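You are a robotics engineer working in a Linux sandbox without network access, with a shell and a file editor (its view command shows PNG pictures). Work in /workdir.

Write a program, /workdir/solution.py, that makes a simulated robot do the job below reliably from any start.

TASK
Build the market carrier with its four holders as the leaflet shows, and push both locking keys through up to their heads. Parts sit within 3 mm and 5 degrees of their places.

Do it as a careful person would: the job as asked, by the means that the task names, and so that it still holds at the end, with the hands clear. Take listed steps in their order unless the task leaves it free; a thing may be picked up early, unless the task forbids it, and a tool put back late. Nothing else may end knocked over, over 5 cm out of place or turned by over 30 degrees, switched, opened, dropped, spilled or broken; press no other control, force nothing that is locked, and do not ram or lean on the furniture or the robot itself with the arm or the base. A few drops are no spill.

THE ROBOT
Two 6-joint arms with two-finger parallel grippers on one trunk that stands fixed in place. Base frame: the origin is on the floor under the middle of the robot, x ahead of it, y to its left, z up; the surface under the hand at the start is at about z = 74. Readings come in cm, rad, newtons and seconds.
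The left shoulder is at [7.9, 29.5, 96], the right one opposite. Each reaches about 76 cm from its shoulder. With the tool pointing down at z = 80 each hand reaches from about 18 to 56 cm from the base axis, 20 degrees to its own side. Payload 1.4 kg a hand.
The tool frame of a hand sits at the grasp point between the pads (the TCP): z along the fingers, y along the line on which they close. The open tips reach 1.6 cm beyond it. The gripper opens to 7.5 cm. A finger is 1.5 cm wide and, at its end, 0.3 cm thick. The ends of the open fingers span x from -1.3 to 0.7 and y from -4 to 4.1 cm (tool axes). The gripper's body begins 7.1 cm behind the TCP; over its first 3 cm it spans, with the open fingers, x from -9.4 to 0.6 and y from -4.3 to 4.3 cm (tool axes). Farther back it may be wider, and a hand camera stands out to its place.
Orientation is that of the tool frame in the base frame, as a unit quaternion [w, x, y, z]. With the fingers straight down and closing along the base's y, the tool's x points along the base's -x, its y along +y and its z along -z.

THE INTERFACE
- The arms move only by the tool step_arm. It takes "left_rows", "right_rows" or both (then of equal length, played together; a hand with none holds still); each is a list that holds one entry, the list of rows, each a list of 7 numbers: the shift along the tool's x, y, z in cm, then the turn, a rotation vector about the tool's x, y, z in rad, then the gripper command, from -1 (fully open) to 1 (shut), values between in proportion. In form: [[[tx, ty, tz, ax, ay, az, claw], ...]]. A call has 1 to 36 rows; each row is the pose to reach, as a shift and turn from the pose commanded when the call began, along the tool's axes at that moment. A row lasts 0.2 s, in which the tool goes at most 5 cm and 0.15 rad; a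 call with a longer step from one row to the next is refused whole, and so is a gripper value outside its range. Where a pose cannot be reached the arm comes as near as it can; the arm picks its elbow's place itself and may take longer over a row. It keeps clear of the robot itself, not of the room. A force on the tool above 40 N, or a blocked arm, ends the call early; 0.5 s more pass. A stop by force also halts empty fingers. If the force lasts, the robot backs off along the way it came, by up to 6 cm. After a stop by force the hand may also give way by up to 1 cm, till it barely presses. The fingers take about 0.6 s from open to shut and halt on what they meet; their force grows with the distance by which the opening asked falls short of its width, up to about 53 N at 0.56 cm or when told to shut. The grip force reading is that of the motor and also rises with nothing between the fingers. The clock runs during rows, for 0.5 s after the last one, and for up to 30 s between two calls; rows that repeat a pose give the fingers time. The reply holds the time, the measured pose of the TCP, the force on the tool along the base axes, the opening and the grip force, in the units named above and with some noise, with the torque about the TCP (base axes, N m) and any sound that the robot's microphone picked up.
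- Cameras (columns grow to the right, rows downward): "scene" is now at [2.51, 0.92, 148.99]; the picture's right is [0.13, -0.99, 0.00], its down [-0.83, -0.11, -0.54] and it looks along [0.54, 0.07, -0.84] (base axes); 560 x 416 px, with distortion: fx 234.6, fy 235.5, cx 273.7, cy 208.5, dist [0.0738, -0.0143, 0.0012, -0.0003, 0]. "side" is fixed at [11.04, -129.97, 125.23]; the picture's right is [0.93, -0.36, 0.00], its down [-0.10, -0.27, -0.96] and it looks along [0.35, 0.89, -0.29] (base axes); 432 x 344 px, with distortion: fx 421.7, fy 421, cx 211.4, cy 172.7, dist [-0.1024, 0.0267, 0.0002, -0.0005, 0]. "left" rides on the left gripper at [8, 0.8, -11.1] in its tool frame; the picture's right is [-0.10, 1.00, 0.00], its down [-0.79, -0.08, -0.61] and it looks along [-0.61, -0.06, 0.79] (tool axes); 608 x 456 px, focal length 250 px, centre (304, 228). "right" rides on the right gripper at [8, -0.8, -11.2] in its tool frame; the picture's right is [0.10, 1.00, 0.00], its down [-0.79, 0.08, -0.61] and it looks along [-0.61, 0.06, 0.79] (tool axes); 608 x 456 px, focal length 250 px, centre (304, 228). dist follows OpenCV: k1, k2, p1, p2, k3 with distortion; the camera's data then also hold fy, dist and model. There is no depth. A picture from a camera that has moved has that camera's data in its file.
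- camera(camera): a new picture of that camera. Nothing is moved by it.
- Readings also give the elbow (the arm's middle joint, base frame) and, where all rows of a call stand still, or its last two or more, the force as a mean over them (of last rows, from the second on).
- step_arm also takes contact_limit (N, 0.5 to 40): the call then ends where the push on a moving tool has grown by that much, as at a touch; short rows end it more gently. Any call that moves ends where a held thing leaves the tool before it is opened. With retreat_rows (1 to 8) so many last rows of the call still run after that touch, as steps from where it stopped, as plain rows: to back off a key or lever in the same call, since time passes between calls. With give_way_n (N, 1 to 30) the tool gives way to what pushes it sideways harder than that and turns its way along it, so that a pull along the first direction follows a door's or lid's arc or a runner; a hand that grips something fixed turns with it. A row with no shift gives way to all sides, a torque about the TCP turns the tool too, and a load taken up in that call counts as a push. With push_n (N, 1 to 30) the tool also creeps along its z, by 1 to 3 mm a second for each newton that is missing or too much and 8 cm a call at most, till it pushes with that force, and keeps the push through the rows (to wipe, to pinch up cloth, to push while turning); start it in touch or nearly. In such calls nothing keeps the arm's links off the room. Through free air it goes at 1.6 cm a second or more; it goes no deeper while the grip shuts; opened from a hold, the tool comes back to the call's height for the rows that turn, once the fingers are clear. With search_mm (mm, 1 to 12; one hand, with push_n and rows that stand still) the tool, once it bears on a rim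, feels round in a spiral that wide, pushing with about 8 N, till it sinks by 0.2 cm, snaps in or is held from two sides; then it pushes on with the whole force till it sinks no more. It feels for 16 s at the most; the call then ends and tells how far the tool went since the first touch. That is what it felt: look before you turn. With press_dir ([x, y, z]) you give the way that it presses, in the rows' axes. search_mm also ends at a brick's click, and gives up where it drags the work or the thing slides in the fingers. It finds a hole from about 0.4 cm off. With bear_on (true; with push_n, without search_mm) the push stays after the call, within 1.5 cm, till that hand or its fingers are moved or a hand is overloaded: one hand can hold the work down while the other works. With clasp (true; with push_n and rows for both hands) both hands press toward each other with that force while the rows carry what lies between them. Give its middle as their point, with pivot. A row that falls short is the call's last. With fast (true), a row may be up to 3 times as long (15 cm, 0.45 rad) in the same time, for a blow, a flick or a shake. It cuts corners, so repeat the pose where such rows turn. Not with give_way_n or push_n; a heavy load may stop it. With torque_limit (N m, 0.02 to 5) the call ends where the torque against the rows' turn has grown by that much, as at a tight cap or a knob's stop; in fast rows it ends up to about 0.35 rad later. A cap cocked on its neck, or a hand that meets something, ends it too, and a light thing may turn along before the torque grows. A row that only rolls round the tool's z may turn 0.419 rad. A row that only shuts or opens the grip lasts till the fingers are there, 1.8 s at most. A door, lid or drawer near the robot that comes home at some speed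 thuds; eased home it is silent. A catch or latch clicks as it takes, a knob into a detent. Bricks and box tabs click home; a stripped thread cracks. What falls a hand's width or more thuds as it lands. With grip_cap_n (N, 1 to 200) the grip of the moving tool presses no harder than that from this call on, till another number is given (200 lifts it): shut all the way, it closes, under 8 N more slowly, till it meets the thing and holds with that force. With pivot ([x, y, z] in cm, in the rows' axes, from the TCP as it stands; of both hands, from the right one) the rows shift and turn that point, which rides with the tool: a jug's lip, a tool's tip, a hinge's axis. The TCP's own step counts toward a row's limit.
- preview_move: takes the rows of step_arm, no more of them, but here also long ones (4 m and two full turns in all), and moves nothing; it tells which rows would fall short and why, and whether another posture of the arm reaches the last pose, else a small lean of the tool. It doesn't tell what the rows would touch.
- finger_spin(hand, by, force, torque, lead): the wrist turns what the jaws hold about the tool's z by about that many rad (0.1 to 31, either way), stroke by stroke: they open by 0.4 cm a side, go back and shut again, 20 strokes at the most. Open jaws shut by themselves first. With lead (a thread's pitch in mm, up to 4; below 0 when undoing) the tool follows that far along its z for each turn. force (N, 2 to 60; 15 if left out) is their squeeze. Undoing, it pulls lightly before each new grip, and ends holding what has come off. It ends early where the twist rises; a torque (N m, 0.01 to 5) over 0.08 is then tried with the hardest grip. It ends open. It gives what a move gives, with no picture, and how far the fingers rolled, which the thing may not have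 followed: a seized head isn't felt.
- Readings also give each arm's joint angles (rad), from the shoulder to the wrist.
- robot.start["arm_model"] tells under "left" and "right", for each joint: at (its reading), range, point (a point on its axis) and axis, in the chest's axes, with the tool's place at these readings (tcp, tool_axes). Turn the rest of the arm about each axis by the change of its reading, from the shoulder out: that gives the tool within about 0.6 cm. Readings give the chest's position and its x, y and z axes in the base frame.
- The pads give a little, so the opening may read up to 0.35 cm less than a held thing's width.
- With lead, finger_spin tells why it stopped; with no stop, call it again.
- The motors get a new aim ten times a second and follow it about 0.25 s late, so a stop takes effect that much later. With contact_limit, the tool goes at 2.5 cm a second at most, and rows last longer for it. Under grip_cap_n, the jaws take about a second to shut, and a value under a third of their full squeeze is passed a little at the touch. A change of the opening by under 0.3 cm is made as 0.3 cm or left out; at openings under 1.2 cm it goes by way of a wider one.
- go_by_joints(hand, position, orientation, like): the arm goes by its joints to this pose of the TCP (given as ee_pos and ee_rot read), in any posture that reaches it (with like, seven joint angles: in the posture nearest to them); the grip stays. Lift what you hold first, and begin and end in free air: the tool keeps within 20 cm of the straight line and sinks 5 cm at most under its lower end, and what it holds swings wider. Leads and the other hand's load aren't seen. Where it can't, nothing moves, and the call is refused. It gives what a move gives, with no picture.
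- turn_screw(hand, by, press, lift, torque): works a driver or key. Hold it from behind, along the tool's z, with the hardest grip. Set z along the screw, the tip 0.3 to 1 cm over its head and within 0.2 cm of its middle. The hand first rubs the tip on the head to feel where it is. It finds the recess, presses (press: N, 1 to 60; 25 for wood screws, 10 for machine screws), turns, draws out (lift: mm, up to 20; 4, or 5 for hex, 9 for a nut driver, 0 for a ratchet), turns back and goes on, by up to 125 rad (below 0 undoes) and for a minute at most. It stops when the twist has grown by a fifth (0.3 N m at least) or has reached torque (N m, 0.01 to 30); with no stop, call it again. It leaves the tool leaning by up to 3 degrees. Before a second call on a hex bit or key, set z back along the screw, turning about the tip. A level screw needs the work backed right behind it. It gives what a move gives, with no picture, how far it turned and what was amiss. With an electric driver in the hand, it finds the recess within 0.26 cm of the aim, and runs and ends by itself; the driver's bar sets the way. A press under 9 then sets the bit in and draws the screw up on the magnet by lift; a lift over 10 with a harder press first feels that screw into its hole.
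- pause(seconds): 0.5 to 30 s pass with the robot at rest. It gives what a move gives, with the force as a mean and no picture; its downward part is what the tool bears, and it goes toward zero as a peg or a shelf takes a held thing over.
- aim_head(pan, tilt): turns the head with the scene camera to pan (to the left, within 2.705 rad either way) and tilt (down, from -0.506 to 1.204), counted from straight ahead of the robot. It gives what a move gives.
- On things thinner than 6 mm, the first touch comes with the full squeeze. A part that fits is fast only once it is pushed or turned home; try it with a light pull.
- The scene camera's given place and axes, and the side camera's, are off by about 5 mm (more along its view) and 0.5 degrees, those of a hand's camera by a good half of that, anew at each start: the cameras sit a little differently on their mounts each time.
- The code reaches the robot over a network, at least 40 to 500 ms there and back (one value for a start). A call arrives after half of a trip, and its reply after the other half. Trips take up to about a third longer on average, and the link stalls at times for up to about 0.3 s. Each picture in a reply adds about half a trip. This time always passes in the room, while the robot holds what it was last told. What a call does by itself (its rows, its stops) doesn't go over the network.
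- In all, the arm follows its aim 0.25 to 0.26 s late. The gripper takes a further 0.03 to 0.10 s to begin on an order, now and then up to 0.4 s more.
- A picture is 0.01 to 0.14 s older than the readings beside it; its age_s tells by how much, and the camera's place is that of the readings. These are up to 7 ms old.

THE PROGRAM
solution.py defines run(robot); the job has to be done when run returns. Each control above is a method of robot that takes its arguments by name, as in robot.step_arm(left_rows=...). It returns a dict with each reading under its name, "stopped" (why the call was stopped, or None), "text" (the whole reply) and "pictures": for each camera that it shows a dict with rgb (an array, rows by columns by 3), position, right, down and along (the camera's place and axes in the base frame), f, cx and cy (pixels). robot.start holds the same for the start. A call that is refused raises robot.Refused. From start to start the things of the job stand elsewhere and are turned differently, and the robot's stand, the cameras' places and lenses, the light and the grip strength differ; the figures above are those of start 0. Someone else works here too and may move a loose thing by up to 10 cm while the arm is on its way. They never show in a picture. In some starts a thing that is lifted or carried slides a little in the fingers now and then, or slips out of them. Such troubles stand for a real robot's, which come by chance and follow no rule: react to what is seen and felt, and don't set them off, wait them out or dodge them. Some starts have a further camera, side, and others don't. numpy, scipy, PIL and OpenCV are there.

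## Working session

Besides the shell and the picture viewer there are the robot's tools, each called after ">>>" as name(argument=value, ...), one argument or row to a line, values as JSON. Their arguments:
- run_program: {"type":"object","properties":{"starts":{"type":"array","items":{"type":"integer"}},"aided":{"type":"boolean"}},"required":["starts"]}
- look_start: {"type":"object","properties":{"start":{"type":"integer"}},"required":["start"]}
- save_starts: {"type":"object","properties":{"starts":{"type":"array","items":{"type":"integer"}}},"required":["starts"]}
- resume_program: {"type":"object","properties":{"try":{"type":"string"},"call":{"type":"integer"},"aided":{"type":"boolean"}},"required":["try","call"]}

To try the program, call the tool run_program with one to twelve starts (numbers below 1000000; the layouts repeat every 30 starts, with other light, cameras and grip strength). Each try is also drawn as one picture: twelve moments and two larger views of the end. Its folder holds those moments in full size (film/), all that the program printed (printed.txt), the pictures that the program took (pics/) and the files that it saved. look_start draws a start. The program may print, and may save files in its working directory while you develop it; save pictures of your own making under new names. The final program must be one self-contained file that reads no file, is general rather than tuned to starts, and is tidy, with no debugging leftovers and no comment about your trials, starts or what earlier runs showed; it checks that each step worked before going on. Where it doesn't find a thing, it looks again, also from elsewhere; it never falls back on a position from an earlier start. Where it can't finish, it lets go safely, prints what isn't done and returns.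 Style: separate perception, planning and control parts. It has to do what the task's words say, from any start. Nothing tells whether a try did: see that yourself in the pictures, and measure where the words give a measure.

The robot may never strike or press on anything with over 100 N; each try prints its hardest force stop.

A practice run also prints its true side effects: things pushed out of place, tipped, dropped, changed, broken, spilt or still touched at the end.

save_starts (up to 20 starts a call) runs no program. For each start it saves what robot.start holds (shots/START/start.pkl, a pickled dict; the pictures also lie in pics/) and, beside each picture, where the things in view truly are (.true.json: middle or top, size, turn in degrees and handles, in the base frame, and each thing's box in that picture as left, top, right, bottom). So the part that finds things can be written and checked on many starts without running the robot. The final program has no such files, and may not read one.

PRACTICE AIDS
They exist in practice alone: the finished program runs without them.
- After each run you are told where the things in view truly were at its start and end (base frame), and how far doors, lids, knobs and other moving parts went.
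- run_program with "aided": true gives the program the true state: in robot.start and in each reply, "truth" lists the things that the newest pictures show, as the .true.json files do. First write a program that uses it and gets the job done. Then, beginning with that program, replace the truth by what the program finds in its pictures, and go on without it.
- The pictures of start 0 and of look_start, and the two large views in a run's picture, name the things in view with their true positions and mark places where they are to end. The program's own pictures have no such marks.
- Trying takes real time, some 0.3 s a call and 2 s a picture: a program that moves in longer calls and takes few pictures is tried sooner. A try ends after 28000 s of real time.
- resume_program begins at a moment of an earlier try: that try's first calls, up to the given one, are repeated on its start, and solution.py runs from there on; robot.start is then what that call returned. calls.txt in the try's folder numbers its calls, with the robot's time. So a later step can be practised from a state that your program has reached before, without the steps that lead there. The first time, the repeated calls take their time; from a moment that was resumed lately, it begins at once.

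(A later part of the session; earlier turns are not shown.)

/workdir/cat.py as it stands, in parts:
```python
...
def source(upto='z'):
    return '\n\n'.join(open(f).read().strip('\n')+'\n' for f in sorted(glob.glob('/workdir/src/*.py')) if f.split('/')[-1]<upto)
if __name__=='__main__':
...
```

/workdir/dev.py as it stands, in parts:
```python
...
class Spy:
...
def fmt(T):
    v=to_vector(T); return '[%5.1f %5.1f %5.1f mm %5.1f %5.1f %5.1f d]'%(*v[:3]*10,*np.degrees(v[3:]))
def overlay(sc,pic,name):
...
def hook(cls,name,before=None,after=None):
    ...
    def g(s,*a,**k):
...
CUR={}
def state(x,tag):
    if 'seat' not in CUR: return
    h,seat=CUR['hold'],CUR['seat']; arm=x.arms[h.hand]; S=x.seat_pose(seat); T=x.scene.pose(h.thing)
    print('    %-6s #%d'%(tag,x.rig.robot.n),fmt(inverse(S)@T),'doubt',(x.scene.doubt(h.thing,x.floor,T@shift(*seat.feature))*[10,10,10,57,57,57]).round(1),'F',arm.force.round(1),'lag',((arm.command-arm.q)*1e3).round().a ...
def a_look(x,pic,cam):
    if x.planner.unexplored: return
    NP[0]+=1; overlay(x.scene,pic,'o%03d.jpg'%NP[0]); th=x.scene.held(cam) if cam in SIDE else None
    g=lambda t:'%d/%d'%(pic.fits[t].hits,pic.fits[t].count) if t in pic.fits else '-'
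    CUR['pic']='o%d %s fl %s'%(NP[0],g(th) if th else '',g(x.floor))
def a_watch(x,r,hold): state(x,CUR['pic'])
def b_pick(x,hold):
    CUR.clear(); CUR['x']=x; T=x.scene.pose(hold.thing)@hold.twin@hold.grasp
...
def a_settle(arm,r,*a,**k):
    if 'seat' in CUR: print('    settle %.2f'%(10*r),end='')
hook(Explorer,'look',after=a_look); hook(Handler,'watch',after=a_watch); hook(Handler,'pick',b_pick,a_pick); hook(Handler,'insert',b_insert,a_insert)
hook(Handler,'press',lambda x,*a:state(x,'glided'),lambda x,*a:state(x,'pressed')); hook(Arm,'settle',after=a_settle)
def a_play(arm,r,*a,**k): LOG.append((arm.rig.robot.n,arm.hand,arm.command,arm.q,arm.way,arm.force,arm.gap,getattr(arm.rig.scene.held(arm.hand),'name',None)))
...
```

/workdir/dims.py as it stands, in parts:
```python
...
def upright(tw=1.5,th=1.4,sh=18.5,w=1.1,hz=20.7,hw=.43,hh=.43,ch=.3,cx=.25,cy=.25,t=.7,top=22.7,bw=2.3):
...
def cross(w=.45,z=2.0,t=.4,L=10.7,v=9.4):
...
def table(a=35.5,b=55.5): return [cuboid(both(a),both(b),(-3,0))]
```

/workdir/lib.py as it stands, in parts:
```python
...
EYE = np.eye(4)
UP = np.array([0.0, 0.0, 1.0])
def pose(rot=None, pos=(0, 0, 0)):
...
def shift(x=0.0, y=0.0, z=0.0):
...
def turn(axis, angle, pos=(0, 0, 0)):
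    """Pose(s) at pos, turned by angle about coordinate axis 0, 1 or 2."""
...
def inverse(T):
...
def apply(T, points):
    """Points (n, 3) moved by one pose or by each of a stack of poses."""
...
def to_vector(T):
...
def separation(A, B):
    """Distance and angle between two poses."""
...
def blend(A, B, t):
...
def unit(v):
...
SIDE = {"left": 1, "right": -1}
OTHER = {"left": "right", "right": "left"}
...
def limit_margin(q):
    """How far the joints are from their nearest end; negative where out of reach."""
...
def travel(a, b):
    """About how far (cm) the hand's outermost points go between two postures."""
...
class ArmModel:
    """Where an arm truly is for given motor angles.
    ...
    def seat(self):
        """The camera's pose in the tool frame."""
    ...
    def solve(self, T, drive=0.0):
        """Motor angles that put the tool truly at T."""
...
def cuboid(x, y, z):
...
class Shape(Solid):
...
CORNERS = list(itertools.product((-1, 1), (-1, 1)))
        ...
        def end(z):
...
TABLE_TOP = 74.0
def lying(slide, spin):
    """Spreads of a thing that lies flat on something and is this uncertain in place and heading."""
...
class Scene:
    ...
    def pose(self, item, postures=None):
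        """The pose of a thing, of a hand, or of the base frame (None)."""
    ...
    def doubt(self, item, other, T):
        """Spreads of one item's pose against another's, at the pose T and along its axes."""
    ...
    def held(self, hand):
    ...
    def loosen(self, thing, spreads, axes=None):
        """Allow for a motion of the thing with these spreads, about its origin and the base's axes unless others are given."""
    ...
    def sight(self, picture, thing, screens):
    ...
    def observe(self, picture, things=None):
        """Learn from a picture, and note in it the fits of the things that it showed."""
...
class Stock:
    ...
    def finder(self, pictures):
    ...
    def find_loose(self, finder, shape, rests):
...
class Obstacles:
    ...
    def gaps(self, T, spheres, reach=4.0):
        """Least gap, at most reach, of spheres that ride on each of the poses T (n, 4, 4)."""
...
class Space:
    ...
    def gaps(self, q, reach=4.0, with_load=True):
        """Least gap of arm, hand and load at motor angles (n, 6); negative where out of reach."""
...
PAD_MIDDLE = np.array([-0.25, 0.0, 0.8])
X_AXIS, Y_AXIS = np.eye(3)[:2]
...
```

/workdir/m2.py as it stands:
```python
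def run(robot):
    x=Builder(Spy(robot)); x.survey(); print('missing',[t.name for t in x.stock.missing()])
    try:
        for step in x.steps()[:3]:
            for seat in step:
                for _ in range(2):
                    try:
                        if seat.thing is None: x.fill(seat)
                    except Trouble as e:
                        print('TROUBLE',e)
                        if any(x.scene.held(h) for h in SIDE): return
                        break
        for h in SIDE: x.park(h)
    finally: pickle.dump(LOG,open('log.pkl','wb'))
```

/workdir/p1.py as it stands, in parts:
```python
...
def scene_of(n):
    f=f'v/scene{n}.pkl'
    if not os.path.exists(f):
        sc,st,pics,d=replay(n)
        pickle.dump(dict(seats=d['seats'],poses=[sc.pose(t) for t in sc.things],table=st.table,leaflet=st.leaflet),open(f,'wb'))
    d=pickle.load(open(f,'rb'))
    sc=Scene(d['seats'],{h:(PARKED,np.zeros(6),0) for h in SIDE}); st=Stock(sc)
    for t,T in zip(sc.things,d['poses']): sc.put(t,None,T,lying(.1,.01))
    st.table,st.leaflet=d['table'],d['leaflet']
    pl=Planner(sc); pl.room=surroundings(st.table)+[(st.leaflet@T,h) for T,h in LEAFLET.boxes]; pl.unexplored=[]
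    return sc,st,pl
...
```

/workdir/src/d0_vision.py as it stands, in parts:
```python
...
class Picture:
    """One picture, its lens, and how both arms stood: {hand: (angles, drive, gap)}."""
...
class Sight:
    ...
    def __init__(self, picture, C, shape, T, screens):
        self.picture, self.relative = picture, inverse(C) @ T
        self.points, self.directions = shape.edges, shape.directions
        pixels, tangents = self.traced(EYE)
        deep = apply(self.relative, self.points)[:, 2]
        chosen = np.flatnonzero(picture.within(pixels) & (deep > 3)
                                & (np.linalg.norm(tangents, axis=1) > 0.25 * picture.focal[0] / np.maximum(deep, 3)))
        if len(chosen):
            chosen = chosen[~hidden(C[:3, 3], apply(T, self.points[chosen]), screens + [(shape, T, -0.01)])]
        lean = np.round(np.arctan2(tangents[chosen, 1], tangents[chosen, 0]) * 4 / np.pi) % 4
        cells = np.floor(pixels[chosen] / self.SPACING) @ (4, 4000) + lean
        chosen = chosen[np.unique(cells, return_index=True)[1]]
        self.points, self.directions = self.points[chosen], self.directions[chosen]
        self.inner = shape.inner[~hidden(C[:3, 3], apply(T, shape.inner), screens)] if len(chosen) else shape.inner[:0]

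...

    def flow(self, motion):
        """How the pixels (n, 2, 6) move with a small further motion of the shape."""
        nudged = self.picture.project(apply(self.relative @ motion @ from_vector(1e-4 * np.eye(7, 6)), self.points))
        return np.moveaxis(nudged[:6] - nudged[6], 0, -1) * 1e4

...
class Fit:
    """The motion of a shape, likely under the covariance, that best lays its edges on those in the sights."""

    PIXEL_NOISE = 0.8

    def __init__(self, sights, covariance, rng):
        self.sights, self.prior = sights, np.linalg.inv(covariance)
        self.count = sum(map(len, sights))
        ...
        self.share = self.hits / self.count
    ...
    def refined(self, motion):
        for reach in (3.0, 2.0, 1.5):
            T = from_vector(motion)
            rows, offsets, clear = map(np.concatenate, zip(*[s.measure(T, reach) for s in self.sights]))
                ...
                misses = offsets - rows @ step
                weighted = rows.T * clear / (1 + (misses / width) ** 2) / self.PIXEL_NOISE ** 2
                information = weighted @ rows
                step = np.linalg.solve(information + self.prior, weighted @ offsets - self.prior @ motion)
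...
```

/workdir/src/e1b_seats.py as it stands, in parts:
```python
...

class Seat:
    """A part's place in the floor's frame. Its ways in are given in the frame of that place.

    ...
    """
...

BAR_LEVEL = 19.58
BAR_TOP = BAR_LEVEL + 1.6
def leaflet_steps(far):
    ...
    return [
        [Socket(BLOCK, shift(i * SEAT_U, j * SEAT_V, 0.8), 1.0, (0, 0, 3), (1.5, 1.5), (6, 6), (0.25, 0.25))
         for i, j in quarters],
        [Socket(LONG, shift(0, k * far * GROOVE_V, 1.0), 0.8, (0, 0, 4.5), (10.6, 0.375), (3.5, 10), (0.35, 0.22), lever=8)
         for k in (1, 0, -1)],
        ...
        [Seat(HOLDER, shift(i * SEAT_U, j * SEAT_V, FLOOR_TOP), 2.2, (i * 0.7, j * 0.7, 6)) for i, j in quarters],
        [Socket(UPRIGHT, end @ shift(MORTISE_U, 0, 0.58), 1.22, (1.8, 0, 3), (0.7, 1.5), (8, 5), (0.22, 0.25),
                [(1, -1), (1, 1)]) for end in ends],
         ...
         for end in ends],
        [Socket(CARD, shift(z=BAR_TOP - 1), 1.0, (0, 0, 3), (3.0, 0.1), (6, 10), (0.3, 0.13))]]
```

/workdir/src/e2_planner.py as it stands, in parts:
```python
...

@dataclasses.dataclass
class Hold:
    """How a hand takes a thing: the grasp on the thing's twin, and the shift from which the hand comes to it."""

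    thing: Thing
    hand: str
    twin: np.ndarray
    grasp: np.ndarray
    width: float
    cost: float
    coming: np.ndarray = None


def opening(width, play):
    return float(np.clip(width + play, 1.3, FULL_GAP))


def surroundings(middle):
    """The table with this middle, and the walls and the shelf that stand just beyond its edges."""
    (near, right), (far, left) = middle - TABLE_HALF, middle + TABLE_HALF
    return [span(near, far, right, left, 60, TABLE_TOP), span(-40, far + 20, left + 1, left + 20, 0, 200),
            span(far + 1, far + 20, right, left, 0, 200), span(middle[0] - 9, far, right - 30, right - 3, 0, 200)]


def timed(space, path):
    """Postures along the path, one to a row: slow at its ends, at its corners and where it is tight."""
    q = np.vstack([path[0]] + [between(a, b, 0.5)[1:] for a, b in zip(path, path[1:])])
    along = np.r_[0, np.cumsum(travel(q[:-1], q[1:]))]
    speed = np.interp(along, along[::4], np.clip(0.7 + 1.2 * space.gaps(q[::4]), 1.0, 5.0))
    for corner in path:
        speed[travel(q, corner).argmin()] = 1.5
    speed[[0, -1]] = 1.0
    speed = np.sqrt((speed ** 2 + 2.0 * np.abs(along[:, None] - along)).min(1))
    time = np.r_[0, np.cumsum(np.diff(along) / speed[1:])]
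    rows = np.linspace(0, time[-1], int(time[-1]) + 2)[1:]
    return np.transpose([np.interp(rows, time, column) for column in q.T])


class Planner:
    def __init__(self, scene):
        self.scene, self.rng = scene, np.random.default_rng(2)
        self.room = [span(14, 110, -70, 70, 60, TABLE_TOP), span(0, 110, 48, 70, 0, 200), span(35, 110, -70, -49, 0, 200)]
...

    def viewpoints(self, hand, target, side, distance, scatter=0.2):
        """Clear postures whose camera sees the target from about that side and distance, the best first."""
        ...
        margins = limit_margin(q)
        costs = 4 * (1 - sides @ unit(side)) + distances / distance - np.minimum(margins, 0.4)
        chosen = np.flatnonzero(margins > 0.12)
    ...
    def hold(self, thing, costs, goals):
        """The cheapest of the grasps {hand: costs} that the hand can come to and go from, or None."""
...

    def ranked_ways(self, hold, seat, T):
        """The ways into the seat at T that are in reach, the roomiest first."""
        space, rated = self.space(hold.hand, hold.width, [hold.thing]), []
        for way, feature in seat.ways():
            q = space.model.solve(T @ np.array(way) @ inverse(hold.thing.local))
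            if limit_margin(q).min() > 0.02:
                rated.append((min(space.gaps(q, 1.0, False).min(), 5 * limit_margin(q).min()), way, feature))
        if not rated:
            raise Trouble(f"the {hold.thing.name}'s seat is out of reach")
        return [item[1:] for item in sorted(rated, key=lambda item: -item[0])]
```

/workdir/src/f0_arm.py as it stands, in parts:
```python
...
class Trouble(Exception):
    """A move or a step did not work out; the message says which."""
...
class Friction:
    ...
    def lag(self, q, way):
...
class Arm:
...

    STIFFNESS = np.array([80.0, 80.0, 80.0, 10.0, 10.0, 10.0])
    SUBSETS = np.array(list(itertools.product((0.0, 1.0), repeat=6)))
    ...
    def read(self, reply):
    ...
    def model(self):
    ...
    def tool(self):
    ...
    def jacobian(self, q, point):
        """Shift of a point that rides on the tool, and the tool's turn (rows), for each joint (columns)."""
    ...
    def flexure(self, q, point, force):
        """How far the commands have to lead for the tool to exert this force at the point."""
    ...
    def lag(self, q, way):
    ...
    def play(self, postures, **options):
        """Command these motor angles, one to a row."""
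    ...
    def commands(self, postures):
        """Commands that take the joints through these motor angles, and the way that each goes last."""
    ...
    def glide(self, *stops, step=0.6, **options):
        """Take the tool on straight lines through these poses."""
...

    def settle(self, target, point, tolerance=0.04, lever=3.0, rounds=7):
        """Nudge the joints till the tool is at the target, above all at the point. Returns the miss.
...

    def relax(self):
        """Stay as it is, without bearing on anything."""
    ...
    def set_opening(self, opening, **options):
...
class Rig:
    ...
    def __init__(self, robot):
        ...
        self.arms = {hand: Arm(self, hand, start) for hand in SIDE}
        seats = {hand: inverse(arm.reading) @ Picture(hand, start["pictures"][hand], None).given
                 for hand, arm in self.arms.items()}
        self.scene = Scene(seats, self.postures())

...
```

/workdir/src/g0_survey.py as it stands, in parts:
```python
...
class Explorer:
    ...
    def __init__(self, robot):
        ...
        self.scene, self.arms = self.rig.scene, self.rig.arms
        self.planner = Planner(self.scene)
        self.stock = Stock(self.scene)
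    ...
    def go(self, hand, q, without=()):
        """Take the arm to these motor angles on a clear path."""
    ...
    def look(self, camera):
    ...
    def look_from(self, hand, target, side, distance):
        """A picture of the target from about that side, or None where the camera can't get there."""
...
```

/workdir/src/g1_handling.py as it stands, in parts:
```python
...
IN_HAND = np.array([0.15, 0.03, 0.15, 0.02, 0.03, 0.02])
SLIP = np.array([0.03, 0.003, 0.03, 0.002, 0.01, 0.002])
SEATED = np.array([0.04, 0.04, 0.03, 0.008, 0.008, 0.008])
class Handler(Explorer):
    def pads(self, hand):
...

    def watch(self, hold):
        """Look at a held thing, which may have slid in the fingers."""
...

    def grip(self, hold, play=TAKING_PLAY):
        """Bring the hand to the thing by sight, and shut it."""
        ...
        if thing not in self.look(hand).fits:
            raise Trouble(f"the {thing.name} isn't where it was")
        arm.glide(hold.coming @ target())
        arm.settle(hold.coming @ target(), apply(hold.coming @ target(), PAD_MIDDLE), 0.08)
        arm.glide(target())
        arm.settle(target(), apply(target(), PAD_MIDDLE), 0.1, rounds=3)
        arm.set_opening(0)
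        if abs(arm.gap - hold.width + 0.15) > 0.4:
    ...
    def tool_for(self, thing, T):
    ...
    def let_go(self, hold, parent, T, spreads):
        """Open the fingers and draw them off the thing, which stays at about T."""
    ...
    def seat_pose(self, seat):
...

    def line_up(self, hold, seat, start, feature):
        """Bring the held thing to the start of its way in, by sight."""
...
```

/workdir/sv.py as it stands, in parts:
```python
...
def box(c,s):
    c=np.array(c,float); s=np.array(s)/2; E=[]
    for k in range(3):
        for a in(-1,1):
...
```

View /workdir/v/a.png

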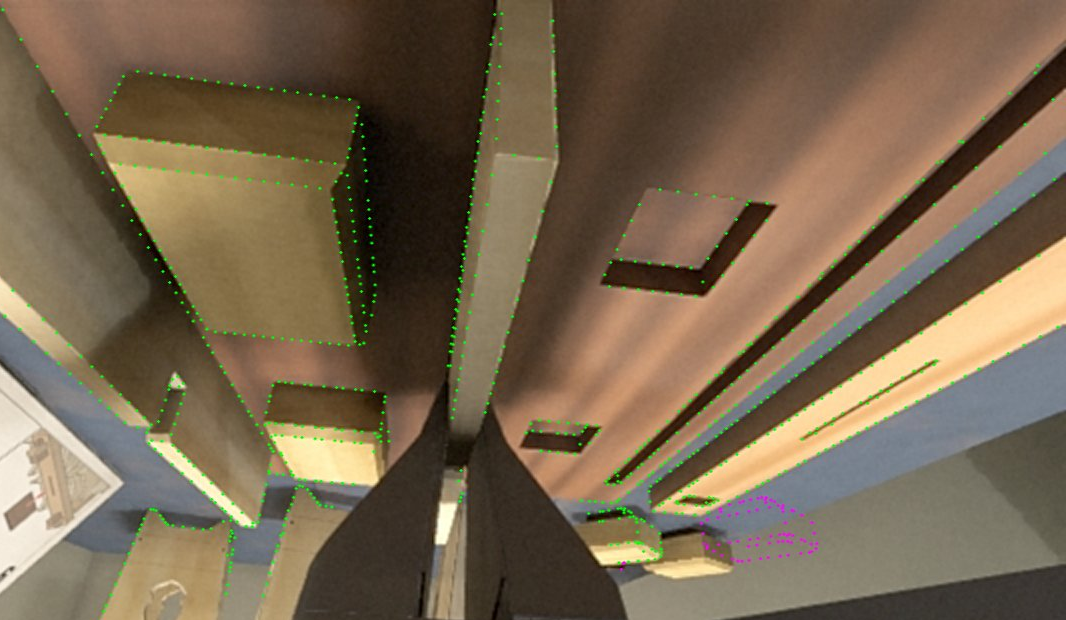

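```bash
cd /workdir && python3 - <<'EOF'
def sub(p,*pairs):
    p='/workdir/src/'+p; s=open(p).read()
    for a,b in pairs:
        assert a in s,(p,a)
        s=s.replace(a,b)
    open(p,'w').write(s)
def between(p,a,b,new):
    p='/workdir/src/'+p; s=open(p).read(); i=s.index(a); j=s.index(b,i) if b else len(s)
    open(p,'w').write(s[:i]+new+s[j:])
open('/workdir/edit.py','w').write('''def sub(p,*pairs):
    p='/workdir/src/'+p if not p.startswith('/') else p; s=open(p).read()
    for a,b in pairs:
        assert a in s,(p,a)
        s=s.replace(a,b)
    open(p,'w').write(s)
def between(p,a,b,new):
    p='/workdir/src/'+p if not p.startswith('/') else p; s=open(p).read(); i=s.index(a); j=s.index(b,i) if b else len(s)
    open(p,'w').write(s[:i]+new+s[j:])
''')
sub('f0_arm.py',("[80.0, 80.0, 80.0, 10.0, 10.0, 10.0]","[80.0, 80.0, 80.0, 20.0, 20.0, 20.0]"))
between('f0_arm.py','    def settle(self','    def relax(self','''    def bear(self, tools, points, forces):
        """Take the tool through these poses while it exerts the forces at the points."""
        postures = self.postures(tools)
        commands, self.way = self.commands(postures)
        commands += [self.flexure(*row) for row in zip(postures, points, forces)]
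        self.play(np.vstack([commands, commands[-1:]]))

    def settle(self, target, point, tolerance=0.1, lever=3.0, rounds=5):
        """Nudge the joints till the tool is at the target, above all at the point. Returns the miss.

        A joint that breaks loose jumps a little, so each round moves only those that promise a gain.
        """
        weights = np.array([1, 1, 0.4, lever, lever, lever])
        for done in range(rounds + 1):
            miss = weights * to_vector(shift(*-point) @ target @ inverse(self.tool()) @ shift(*point))
            if np.linalg.norm(miss) < tolerance or done == rounds:
                break
            rows = weights[:, None] * self.jacobian(self.q, point)
            parts = rows * self.SUBSETS[:, None]
            steps = np.linalg.solve(parts.transpose(0, 2, 1) @ parts + 2 * np.eye(6), (miss @ parts)[..., None])[..., 0]
            scatter = self.SUBSETS * 0.002 * np.linalg.norm(rows, axis=0)
            best = np.argmin(((miss - steps @ rows.T) ** 2).sum(1) + (scatter ** 2).sum(1))
            if best == 0:
                break
            step = steps[best]
            back = (step * self.way <= 0) & (self.SUBSETS[best] > 0)
            self.way = np.where(back, np.sign(step), self.way)
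            goal = np.where(back, self.q + self.lag(self.q, self.way), self.command)
            self.play([goal + step - self.model.errors[ArmModel.PLAY] * back * (self.way - self.drive)] * 2)
        return np.linalg.norm(miss)

''')
sub('d0_vision.py',("    PIXEL_NOISE = 0.8\n","    PIXEL_NOISE, SHAPE_NOISE = 0.7, 0.05\n"),
 ("""        for reach in (3.0, 2.0, 1.5):
""","""        variances = self.PIXEL_NOISE ** 2 + np.concatenate([self.SHAPE_NOISE * s.scales() for s in self.sights]) ** 2
        for reach in (3.0, 2.0, 1.5):
"""),("/ self.PIXEL_NOISE ** 2\n                information","/ variances\n                information"),
 ("    def flow(self","""    def scales(self):
        \"\"\"Pixels to a centimetre at each point.\"\"\"
        return self.picture.focal[0] / np.maximum(apply(self.relative, self.points)[:, 2], 2)

    def flow(self"""),("(deep > 3)\n","(deep > 2)\n"))
between('e1b_seats.py','class Seat:','BAR_LEVEL =','''@dataclasses.dataclass
class Stop:
    """A pose on a part's way into its seat, the force with which it bears there, and its point that does."""

    pose: np.ndarray
    force: tuple = (0, 0, 0)
    point: tuple = (0, 0, 0)


def sampled(stops, step=0.2):
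    """Poses, forces and points a row apart along the stops."""
    poses, forces, points = [], [], []
    for a, b in zip(stops, stops[1:]):
        distance, angle = separation(a.pose, b.pose)
        count = int(max(distance / step, 15 * angle / step, np.linalg.norm(np.subtract(b.force, a.force)) / 1.2)) + 1
        poses += list(blend(a.pose, b.pose, np.arange(1, count + 1) / count))
        forces += list(np.linspace(a.force, b.force, count + 1)[1:])
        points += list(np.linspace(a.point, b.point, count + 1)[1:])
    return np.array(poses), np.array(forces), np.array(points)


class Seat:
    """A part's place in the floor's frame. Its ways in are given in the frame of that place.

    The part engages over the depth. From the approach it goes to the first stop of a way, where it is
    lined up by sight, and then along the way. A turn counts there like a shift at the lever's end.
    """

    HOVER = 0.4

    def __init__(self, shape, place, depth, approach, inward=-UP, tip=(0, 0, 0), lever=3.0):
        self.shape, self.place, self.depth, self.inward = shape, place, depth, inward
        self.approach, self.tip, self.lever = shift(*approach), tip, lever
        self.mouth = shift(*-inward * (depth + self.HOVER))
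        self.thing = None

    def ways(self):
        return [[Stop(self.mouth, point=self.tip), Stop(EYE), Stop(EYE, 4 * self.inward)]]


class Socket(Seat):
    """A close fit with sharp edges, for a peg of these half sizes.

    The peg dips one corner into the hole, slides till that corner meets the walls, and is set upright.
    """

    def __init__(self, shape, place, depth, approach, half, tilts, insets, pushes, corners=CORNERS, lever=3.0):
        super().__init__(shape, place, depth, approach, lever=lever)
        self.half, self.tilts, self.insets = np.array(half), np.radians(tilts), np.array(insets)
        self.pushes, self.corners = np.array(pushes), np.array(corners)

    def way(self, signs):
        corner = np.r_[self.half * signs, 0]
        low = self.depth - ((2 * self.half - self.insets) * np.sin(self.tilts)).min() - 0.15

        def stop(share, aside, height, push, down):
            about_y, about_x = share * self.tilts * signs
            lean = shift(*corner + (*aside * signs, height)) @ turn(1, about_y) @ turn(0, -about_x) @ shift(*-corner)
            return Stop(lean, (*push * self.pushes * signs, -down), share * corner)

        return [stop(1, -self.insets, self.depth + self.HOVER, 0, 0), stop(1, -self.insets, low, 0, 0),
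                stop(1, -self.insets, low, 0, 2), stop(1, 0.1, low - 0.1, 1, 2), stop(0.5, 0.1, low / 2 - 0.1, 1, 2),
                stop(0, 0.1, 0, 0.7, 3), stop(0, 0, 0, 0, 5)]

    def ways(self):
        return [self.way(signs) for signs in self.corners]


''')
sub('e1b_seats.py',("(6, 6), (0.25, 0.25))","(6, 6), (0.4, 0.4), (2, 2))"),("(3.5, 10), (0.35, 0.22), lever=8)","(3.5, 12), (0.4, 0.33), (3, 1.5), lever=8)"),
 ("(8, 5), (0.22, 0.25),","(8, 5), (0.4, 0.4), (2, 2),"),("(6, 10), (0.3, 0.13))","(6, 12), (0.35, 0.13), (1.5, 1))"))
between('e2_planner.py','    def ranked_ways',None,'''    def ranked_ways(self, hold, seat, T):
        """The ways into the seat at T that are in reach, the roomiest first."""
        space, rated = self.space(hold.hand, hold.width, [hold.thing]), []
        for way in seat.ways():
            q = space.model.solve(T @ np.array([stop.pose for stop in way]) @ inverse(hold.thing.local))
            if limit_margin(q).min() > 0.04:
                rated.append((min(space.gaps(q, 1.0, False).min(), 5 * limit_margin(q).min()), way))
        if not rated:
            raise Trouble(f"the {hold.thing.name}'s seat is out of reach")
        return [way for _, way in sorted(rated, key=lambda item: -item[0])]

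    def lookouts(self, hold, T):
        """Postures from which the free hand sees the held thing at T well and from another side, the best first."""
        scene, thing, hand = self.scene, hold.thing, OTHER[hold.hand]
        working = scene.arms[hold.hand].solve(T @ inverse(thing.local))
        target = apply(T, thing.shape.middle * (1, 1, 0.6))
        other_side = unit(apply(T @ inverse(thing.local), scene.arms[hold.hand].seat()[:3, 3]) - target)
        views = self.viewpoints(hand, target, (-0.5, 0.6 * SIDE[hand], 0.7), 19 + 0.5 * thing.shape.radius, 0.55, 0.0)
        if len(views):
            views = views[self.space(hand, 0, [], working).gaps(views) > 2.5][:25]
        merits = []
        for q in views:
            picture = self.lenses[hand]
            picture.postures = {hand: (q, 0.0, 0.0), hold.hand: (working, 0.0, hold.width)}
            screens = scene.screens(picture)
            seen = [len(scene.sight(picture, t, screens)) for t in (thing, scene.things[0])]
            side = unit(scene.camera(picture)[:3, 3] - target)
            merits.append(seen[0] * min(seen[1] + 20, 120) * np.linalg.norm(np.cross(side, other_side)))
        return views[np.argsort(merits)[::-1]]
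''')
sub('e2_planner.py',("def viewpoints(self, hand, target, side, distance, scatter=0.2):","def viewpoints(self, hand, target, side, distance, scatter, strictness=4.0):"),("costs = 4 * (1 -","costs = strictness * (1 -"),
 ("def __init__(self, scene):\n        self.scene, self.rng = scene, np.random.default_rng(2)","def __init__(self, scene, lenses):\n        self.scene, self.lenses, self.rng = scene, lenses, np.random.default_rng(2)"))
sub('f0_arm.py',("""        seats = {hand: inverse(arm.reading) @ Picture(hand, start["pictures"][hand], None).given
                 for hand, arm in self.arms.items()}
""","""        self.lenses = {hand: Picture(hand, start["pictures"][hand], None) for hand in SIDE}
        seats = {hand: inverse(arm.reading) @ self.lenses[hand].given for hand, arm in self.arms.items()}
"""))
sub('g0_survey.py',("Planner(self.scene)","Planner(self.scene, self.rig.lenses)"))
open('/workdir/src/g0_survey.py','a').write('''
    def find_again(self, thing):
        """Look for a thing that is no longer where it was, there first and then all over the table."""
        last, middle = self.scene.pose(thing)[:3, 3], self.scene.pose(self.floor)[:3, 3]
        hand = "left" if last[1] > 0 else "right"
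        thing.local, pictures = None, [self.look("scene")]
        for side in ((-0.3, 0, 1), (0.2, 0.5, 1), (0.2, -0.5, 1)):
            pictures.append(self.look_from(hand, (*last[:2], TABLE_TOP), side, 36))
        pictures = [picture for picture in pictures if picture is not None]
        self.stock.find_loose(self.stock.finder(pictures), thing.shape, thing.shape.rests)
        if not thing.known:
            raise Trouble(f"the {thing.name} can't be found")
''')
between('g1_handling.py','    def watch(self','    def grip(self','''    def watch(self, hold, *others):
        """Look at a held thing, which may have slid in the fingers; with these other cameras too."""
        thing, arm = hold.thing, self.arms[hold.hand]
        if abs(arm.gap - hold.width + 0.1) > 0.45:
            raise Trouble(f"the {thing.name} has left the fingers")
        self.scene.loosen(thing, SLIP, self.pads(hold.hand))
        for camera in (hold.hand, *others):
            picture = self.look(camera)
            if thing not in picture.fits:
                self.scene.loosen(thing, 10 * SLIP, self.pads(hold.hand))
                self.scene.observe(picture, [thing])

''')
sub('g1_handling.py',("""            raise Trouble(f"the {thing.name} isn't where it was")
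""","""            self.find_again(thing)
            raise Trouble(f"the {thing.name} had been moved")
"""),("apply(hold.coming @ target(), PAD_MIDDLE), 0.08)","apply(hold.coming @ target(), PAD_MIDDLE), 0.15, rounds=3)"),("PAD_MIDDLE), 0.1, rounds=3)\n        arm.set_opening(0)","PAD_MIDDLE), 0.15, rounds=2)\n        arm.set_opening(0)"),
 ("np.array([0.03, 0.003, 0.03, 0.002, 0.01, 0.002])","np.array([0.04, 0.003, 0.04, 0.002, 0.015, 0.002])"))
between('g1_handling.py','    def line_up(self',None,'''    def post_lookout(self, hold, T):
        """Bring the free hand's camera to where it sees the held thing at T. Returns the cameras that now do."""
        for q in self.planner.lookouts(hold, T)[:3]:
            with contextlib.suppress(Trouble):
                self.go(OTHER[hold.hand], q)
                return [OTHER[hold.hand]]
        return ["scene"]

    def line_up(self, hold, seat, stop, cameras):
        """Bring the held thing to the start of its way in, by sight."""
        thing, arm = hold.thing, self.arms[hold.hand]
        arm.glide(self.tool_for(thing, self.seat_pose(seat) @ stop.pose))
        for _ in range(3):
            self.watch(hold, *cameras)
            goal, before = self.seat_pose(seat) @ stop.pose, arm.q
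            arm.settle(self.tool_for(thing, goal), apply(goal, stop.point), lever=seat.lever)
            if travel(before, arm.q) < 1.0:
                break

    def work_in(self, hold, seat, stops):
        poses, forces, points = sampled(stops)
        poses = self.seat_pose(seat) @ poses
        self.arms[hold.hand].bear(self.tool_for(hold.thing, poses), [apply(T, p) for T, p in zip(poses, points)],
                                  forces @ self.seat_pose(seat)[:3, :3].T)
        self.scene.loosen(self.floor, lying(0.05, 0.004))
        self.scene.loosen(hold.thing, SLIP, self.pads(hold.hand))

    def offset(self, thing, seat):
        return inverse(self.seat_pose(seat)) @ self.scene.pose(thing)

    def standing_out(self, thing, seat):
        """How far the thing's outermost corner is from home."""
        corners = cuboid(*np.c_[thing.shape.low, thing.shape.high][:2], [0])
        return ((corners - apply(self.offset(thing, seat), corners)) @ seat.inward).max()

    def wiggle(self, hold, seat):
        """Press the thing in while a sideways push goes round and round, ever stronger."""
        here = self.offset(hold.thing, seat)
        across = unit(np.cross(seat.inward, Y_AXIS))
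        stops = [Stop(here)]
        for angle in np.arange(16) * np.pi / 3:
            aside = (across * np.cos(angle) + Y_AXIS * np.sin(angle)) * min(1.0, 0.4 + angle / 12)
            stops.append(Stop(shift(*0.25 * aside + 0.1 * seat.inward) @ blend(here, pose(pos=here[:3, 3] * np.abs(seat.inward)), 0.7),
                              2.5 * aside + 3 * seat.inward))
        self.work_in(hold, seat, stops + [Stop(EYE, 5 * seat.inward)])

    def insert(self, hold, seat):
        thing, hand, arm = hold.thing, hold.hand, self.arms[hold.hand]
        self.go(hand, arm.model.solve(self.tool_for(thing, self.seat_pose(seat) @ seat.approach)))
        cameras = self.post_lookout(hold, self.seat_pose(seat) @ seat.mouth)
        self.watch(hold, *cameras)
        for way in itertools.islice(itertools.cycle(self.planner.ranked_ways(hold, seat, self.seat_pose(seat))), 4):
            self.line_up(hold, seat, way[0], cameras)
            self.work_in(hold, seat, way)
            for wiggles in range(3):
                self.watch(hold, *cameras)
                if self.standing_out(thing, seat) < 0.22:
                    return self.let_go(hold, self.floor, self.seat_pose(seat), SEATED)
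                if wiggles < 2:
                    self.wiggle(hold, seat)
            arm.relax()
            arm.glide(self.tool_for(thing, self.scene.pose(thing) @ shift(*-seat.inward * seat.depth)),
                      self.tool_for(thing, self.seat_pose(seat) @ seat.approach))
        raise Trouble(f"the {thing.name} won't go into its seat")
''')
sub('/workdir/dev.py',("def a_watch(x,r,hold): state(x,CUR['pic'])","def a_watch(x,r,hold,*o): pass"),
 ("g(x.floor))\n","g(x.floor))\n    state(x,cam[0]+' '+CUR['pic'])\n"),("th=x.scene.held(cam) if cam in SIDE else None","th=x.scene.held('left') or x.scene.held('right')"),
 ("hook(Handler,'press',lambda x,*a:state(x,'glided'),lambda x,*a:state(x,'pressed'))","hook(Handler,'work_in',lambda x,*a:state(x,'start'),lambda x,*a:state(x,'worked'))"),
 ("""print('    %-6s #%d'%(tag,x.rig.robot.n),fmt(inverse(S)@T),'doubt',(x.scene.doubt(h.thing,x.floor,T@shift(*seat.feature))*[10,10,10,57,57,57]).round(1),'F',arm.force.round(1),'lag',((arm.command-arm.q)*1e3).round().astype(int))""",
  """print('  %s #%d'%(tag,x.rig.robot.n),fmt(inverse(S)@T),*(['F',(arm.force@S[:3,:3]).round().astype(int)] if tag=='worked' else []))"""),
 ("'[%5.1f %5.1f %5.1f mm %5.1f %5.1f %5.1f d]'","'[%.1f %.1f %.1f | %.1f %.1f %.1f]'"),("print('    settle %.2f'%(10*r),end='')","print('  s%.1f'%(10*r),end='')"))
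sub('/workdir/p1.py',("Planner(sc)","Planner(sc,None)"))
sub('/workdir/m2.py',("x.steps()[:3]","x.steps()"),("range(2)","range(3)"),("                        break\n",""))
EOF
python3 cat.py dev.py m2.py && python3 -c "import solution"
```

```text
Traceback (most recent call last):
  File "<stdin>", line 268, in <module>
  File "<stdin>", line 2, in sub
FileNotFoundError: [Errno 2] No such file or directory: '/workdir/src//workdir/dev.py'
Traceback (most recent call last):
  File "<string>", line 1, in <module>
    import solution
  File "/workdir/solution.py", line 2223, in <module>
    hook(Handler,'press',lambda x,*a:state(x,'glided'),lambda x,*a:state(x,'pressed')); hook(Arm,'settle',after=a_settle)
    ~~~~^^^^^^^^^^^^^^^^^^^^^^^^^^^^^^^^^^^^^^^^^^^^^^^^^^^^^^^^^^^^^^^^^^^^^^^^^^^^^^
  File "/workdir/solution.py", line 2192, in hook
    f=getattr(cls,name)
AttributeError: type object 'Handler' has no attribute 'press'
```

>>> run_program(
  starts=[12],
  aided=true,
)

```text
start 12: the program crashed; ended at 0 s after 0 calls; force stops 0; side effects: none; picture: runs/019_start12/film.png
truly, at the start (base frame, cm): carrier floor middle [46.0, 5.8, 74.9], turned -90.0 degrees; long divider middle [43.4, -12.0, 77.4], turned 0.0 degrees; long divider middle [43.4, -16.2, 77.4], turned 0.0 degrees; long divider middle [43.4, -20.4, 77.4], turned 0.0 degrees; cross divider middle [43.5, -24.6, 77.0], turned 0.0 degrees; carrier upright middle [36.4, -37.9, 85.3], turned -81.0 degrees; locking key middle [27.1, 42.3, 74.9], turned 162.0 degrees; carrier upright middle [58.2, -38.4, 85.3], turned -146.0 degrees; locking key middle [23.0, -12.4, 74.9], turned -53.0 degrees; handle bar middle [30.6, 6.5, 74.8], turned -90.0 degrees; stall card middle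 [28.6, -18.4, 77.9], turned -90.0 degrees; seat block middle [31.2, 54.1, 75.6], turned 29.0 degrees; market holder middle [39.0, 40.9, 81.9], turned 6.0 degrees; seat block middle [23.9, 22.7, 75.6], turned -121.0 degrees; market holder middle [41.7, 29.1, 81.9], turned 0.0 degrees; seat block middle [49.1, 47.0, 75.6], turned 119.0 degrees
truly, at the end (base frame, cm): carrier floor middle [46.0, 5.8, 74.9], turned -90.0 degrees; long divider middle [43.4, -12.0, 77.4], turned 0.0 degrees; long divider middle [43.4, -16.2, 77.4], turned 0.0 degrees; long divider middle [43.4, -20.4, 77.4], turned 0.0 degrees; cross divider middle [43.5, -24.6, 77.0], turned 0.0 degrees; carrier upright middle [36.4, -37.9, 85.3], turned -81.0 degrees; locking key middle [27.1, 42.3, 74.9], turned 162.0 degrees; carrier upright middle [58.2, -38.4, 85.3], turned -146.0 degrees; locking key middle [23.0, -12.4, 74.9], turned -53.0 degrees; handle bar middle [30.6, 6.5, 74.8], turned -90.0 degrees; stall card middle [28.6, -18.4, 77.9], turned -90.0 degrees; seat block middle [31.2, 54.1, 75.6], turned 29.0 degrees; market holder middle [39.0, 40.9, 81.9], turned 6.0 degrees; seat block middle [23.9, 22.7, 75.6], turned -121.0 degrees; market holder middle [41.7, 29.1, 81.9], turned 0.0 degrees; seat block middle [49.1, 47.0, 75.6], turned 119.0 degrees
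Traceback (most recent call last):
  File "solution.py", line 2223, in <module>
    hook(Handler,'press',lambda x,*a:state(x,'glided'),lambda x,*a:state(x,'pressed')); hook(Arm,'settle',after=a_settle)
    ~~~~^^^^^^^^^^^^^^^^^^^^^^^^^^^^^^^^^^^^^^^^^^^^^^^^^^^^^^^^^^^^^^^^^^^^^^^^^^^^^^
  File "solution.py", line 2192, in hook
    f=getattr(cls,name)
AttributeError: type object 'Handler' has no attribute 'press'
```

```bash
cd /workdir && wc -l src/*.py && cat dev.py m2.py edit.py cat.py
```

```text
   118 src/a_geometry.py
   157 src/b_arm.py
    97 src/c0_shape.py
   164 src/c1_kit.py
   216 src/d0_vision.py
   204 src/d1_scene.py
   155 src/d2_finder.py
    69 src/d3_stock.py
   140 src/e0_collision.py
    59 src/e1_grasps.py
    93 src/e1b_seats.py
   209 src/e2_planner.py
   202 src/f0_arm.py
    85 src/g0_survey.py
   146 src/g1_handling.py
    27 src/g2_job.py
  2141 total
import pickle,time,traceback,os
np.set_printoptions(suppress=True,linewidth=200,precision=2)
LOG=[]; NP=[0]
class Spy:
    def __init__(s,r): s.r=r; s.start=r.start; s.Refused=r.Refused; s.truth=r.start.get('truth'); s.t=0; s.n=0
    def __getattr__(s,k):
        def f(**kw):
            rep=getattr(s.r,k)(**kw); s.n+=1
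            if rep.get('truth'): s.truth=rep['truth']
            s.t=rep.get('t',s.t)
            if k=='step_arm':
                extra={a:b for a,b in rep.items() if not a.startswith(('left_','right_','chest','head')) and 'allow a turn' not in a and a not in('t','text','pictures','truth','stopped')}
                if extra or rep['stopped']: print('    !',s.n,rep['stopped'],extra)
            return rep
        return f
def fmt(T):
    v=to_vector(T); return '[%5.1f %5.1f %5.1f mm %5.1f %5.1f %5.1f d]'%(*v[:3]*10,*np.degrees(v[3:]))
def overlay(sc,pic,name):
    s=2; im=cv2.resize(pic.rgb[:,:,::-1],None,fx=s,fy=s,interpolation=cv2.INTER_CUBIC); im=np.uint8(255*(im/255)**.75); scr=sc.screens(pic)
    for t in sc.known():
        si=sc.sight(pic,t,scr)
        for u in si.traced(EYE)[0]: cv2.circle(im,tuple(np.int32(((u+.5)*s-.5)*16)),14,(0,255,0) if t in pic.fits else (255,0,255),-1,cv2.LINE_AA,4)
    cv2.imwrite(name,im,[cv2.IMWRITE_JPEG_QUALITY,85])
def hook(cls,name,before=None,after=None):
    f=getattr(cls,name)
    def g(s,*a,**k):
        if before: before(s,*a,**k)
        r=f(s,*a,**k)
        if after: after(s,r,*a,**k)
        return r
    setattr(cls,name,g)
CUR={}
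def state(x,tag):
    if 'seat' not in CUR: return
    h,seat=CUR['hold'],CUR['seat']; arm=x.arms[h.hand]; S=x.seat_pose(seat); T=x.scene.pose(h.thing)
    print('    %-6s #%d'%(tag,x.rig.robot.n),fmt(inverse(S)@T),'doubt',(x.scene.doubt(h.thing,x.floor,T@shift(*seat.feature))*[10,10,10,57,57,57]).round(1),'F',arm.force.round(1),'lag',((arm.command-arm.q)*1e3).round().astype(int))
def a_look(x,pic,cam):
    if x.planner.unexplored: return
    NP[0]+=1; overlay(x.scene,pic,'o%03d.jpg'%NP[0]); th=x.scene.held(cam) if cam in SIDE else None
    g=lambda t:'%d/%d'%(pic.fits[t].hits,pic.fits[t].count) if t in pic.fits else '-'
    CUR['pic']='o%d %s fl %s'%(NP[0],g(th) if th else '',g(x.floor))
def a_watch(x,r,hold): state(x,CUR['pic'])
def b_pick(x,hold):
    CUR.clear(); CUR['x']=x; T=x.scene.pose(hold.thing)@hold.twin@hold.grasp
    print('PICK #%d t%.0f'%(x.rig.robot.n,x.rig.robot.t),hold.thing.name,T[:3,3].round(1),hold.hand,'c%.2f w%.1f'%(hold.cost,hold.width),apply(hold.grasp,PAD_MIDDLE).round(1),'z',T[:3,2].round(1))
def a_pick(x,r,hold): print('    held',fmt(hold.grasp@shift(*PAD_MIDDLE)@inverse(hold.grasp@shift(*PAD_MIDDLE))@inverse(shift(*PAD_MIDDLE))@hold.thing.local@hold.grasp@shift(*PAD_MIDDLE)),'gap',x.arms[hold.hand].gap,CUR.get('pic'))
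def b_insert(x,hold,seat): CUR.update(hold=hold,seat=seat); print('  INSERT',seat.place[:3,3].round(1),'z',(x.seat_pose(seat)@hold.grasp)[:3,2].round(1))
def a_insert(x,r,hold,seat):
    state(x,'END %s %s'%(r,CUR['pic'])); tr=x.rig.robot.truth or []
    m=apply(x.scene.pose(hold.thing),hold.thing.shape.middle); c=[t for t in tr if np.linalg.norm(m-t['centre'])<2.5 and t['name'].split()[-1]==hold.thing.name.split()[-1]]
    if c: print('    truth',c[0]['centre'],c[0]['yaw'],c[0]['tilt'],c[0]['foot_top_z'])
    CUR.pop('seat')
def a_settle(arm,r,*a,**k):
    if 'seat' in CUR: print('    settle %.2f'%(10*r),end='')
hook(Explorer,'look',after=a_look); hook(Handler,'watch',after=a_watch); hook(Handler,'pick',b_pick,a_pick); hook(Handler,'insert',b_insert,a_insert)
hook(Handler,'press',lambda x,*a:state(x,'glided'),lambda x,*a:state(x,'pressed')); hook(Arm,'settle',after=a_settle)
def a_play(arm,r,*a,**k): LOG.append((arm.rig.robot.n,arm.hand,arm.command,arm.q,arm.way,arm.force,arm.gap,getattr(arm.rig.scene.held(arm.hand),'name',None)))
hook(Arm,'play',after=a_play)
def run(robot):
    x=Builder(Spy(robot)); x.survey(); print('missing',[t.name for t in x.stock.missing()])
    try:
        for step in x.steps()[:3]:
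            for seat in step:
                for _ in range(2):
                    try:
                        if seat.thing is None: x.fill(seat)
                    except Trouble as e:
                        print('TROUBLE',e)
                        if any(x.scene.held(h) for h in SIDE): return
                        break
        for h in SIDE: x.park(h)
    finally: pickle.dump(LOG,open('log.pkl','wb'))
def sub(p,*pairs):
    p='/workdir/src/'+p if not p.startswith('/') else p; s=open(p).read()
    for a,b in pairs:
        assert a in s,(p,a)
        s=s.replace(a,b)
    open(p,'w').write(s)
def between(p,a,b,new):
    p='/workdir/src/'+p if not p.startswith('/') else p; s=open(p).read(); i=s.index(a); j=s.index(b,i) if b else len(s)
    open(p,'w').write(s[:i]+new+s[j:])
import glob,sys
def source(upto='z'):
    return '\n\n'.join(open(f).read().strip('\n')+'\n' for f in sorted(glob.glob('/workdir/src/*.py')) if f.split('/')[-1]<upto)
if __name__=='__main__':
    open('/workdir/lib.py','w').write(source())
    extra=''.join('\n\n'+open(f).read() for f in sys.argv[1:])
    open('/workdir/solution.py','w').write(source()+extra)
```

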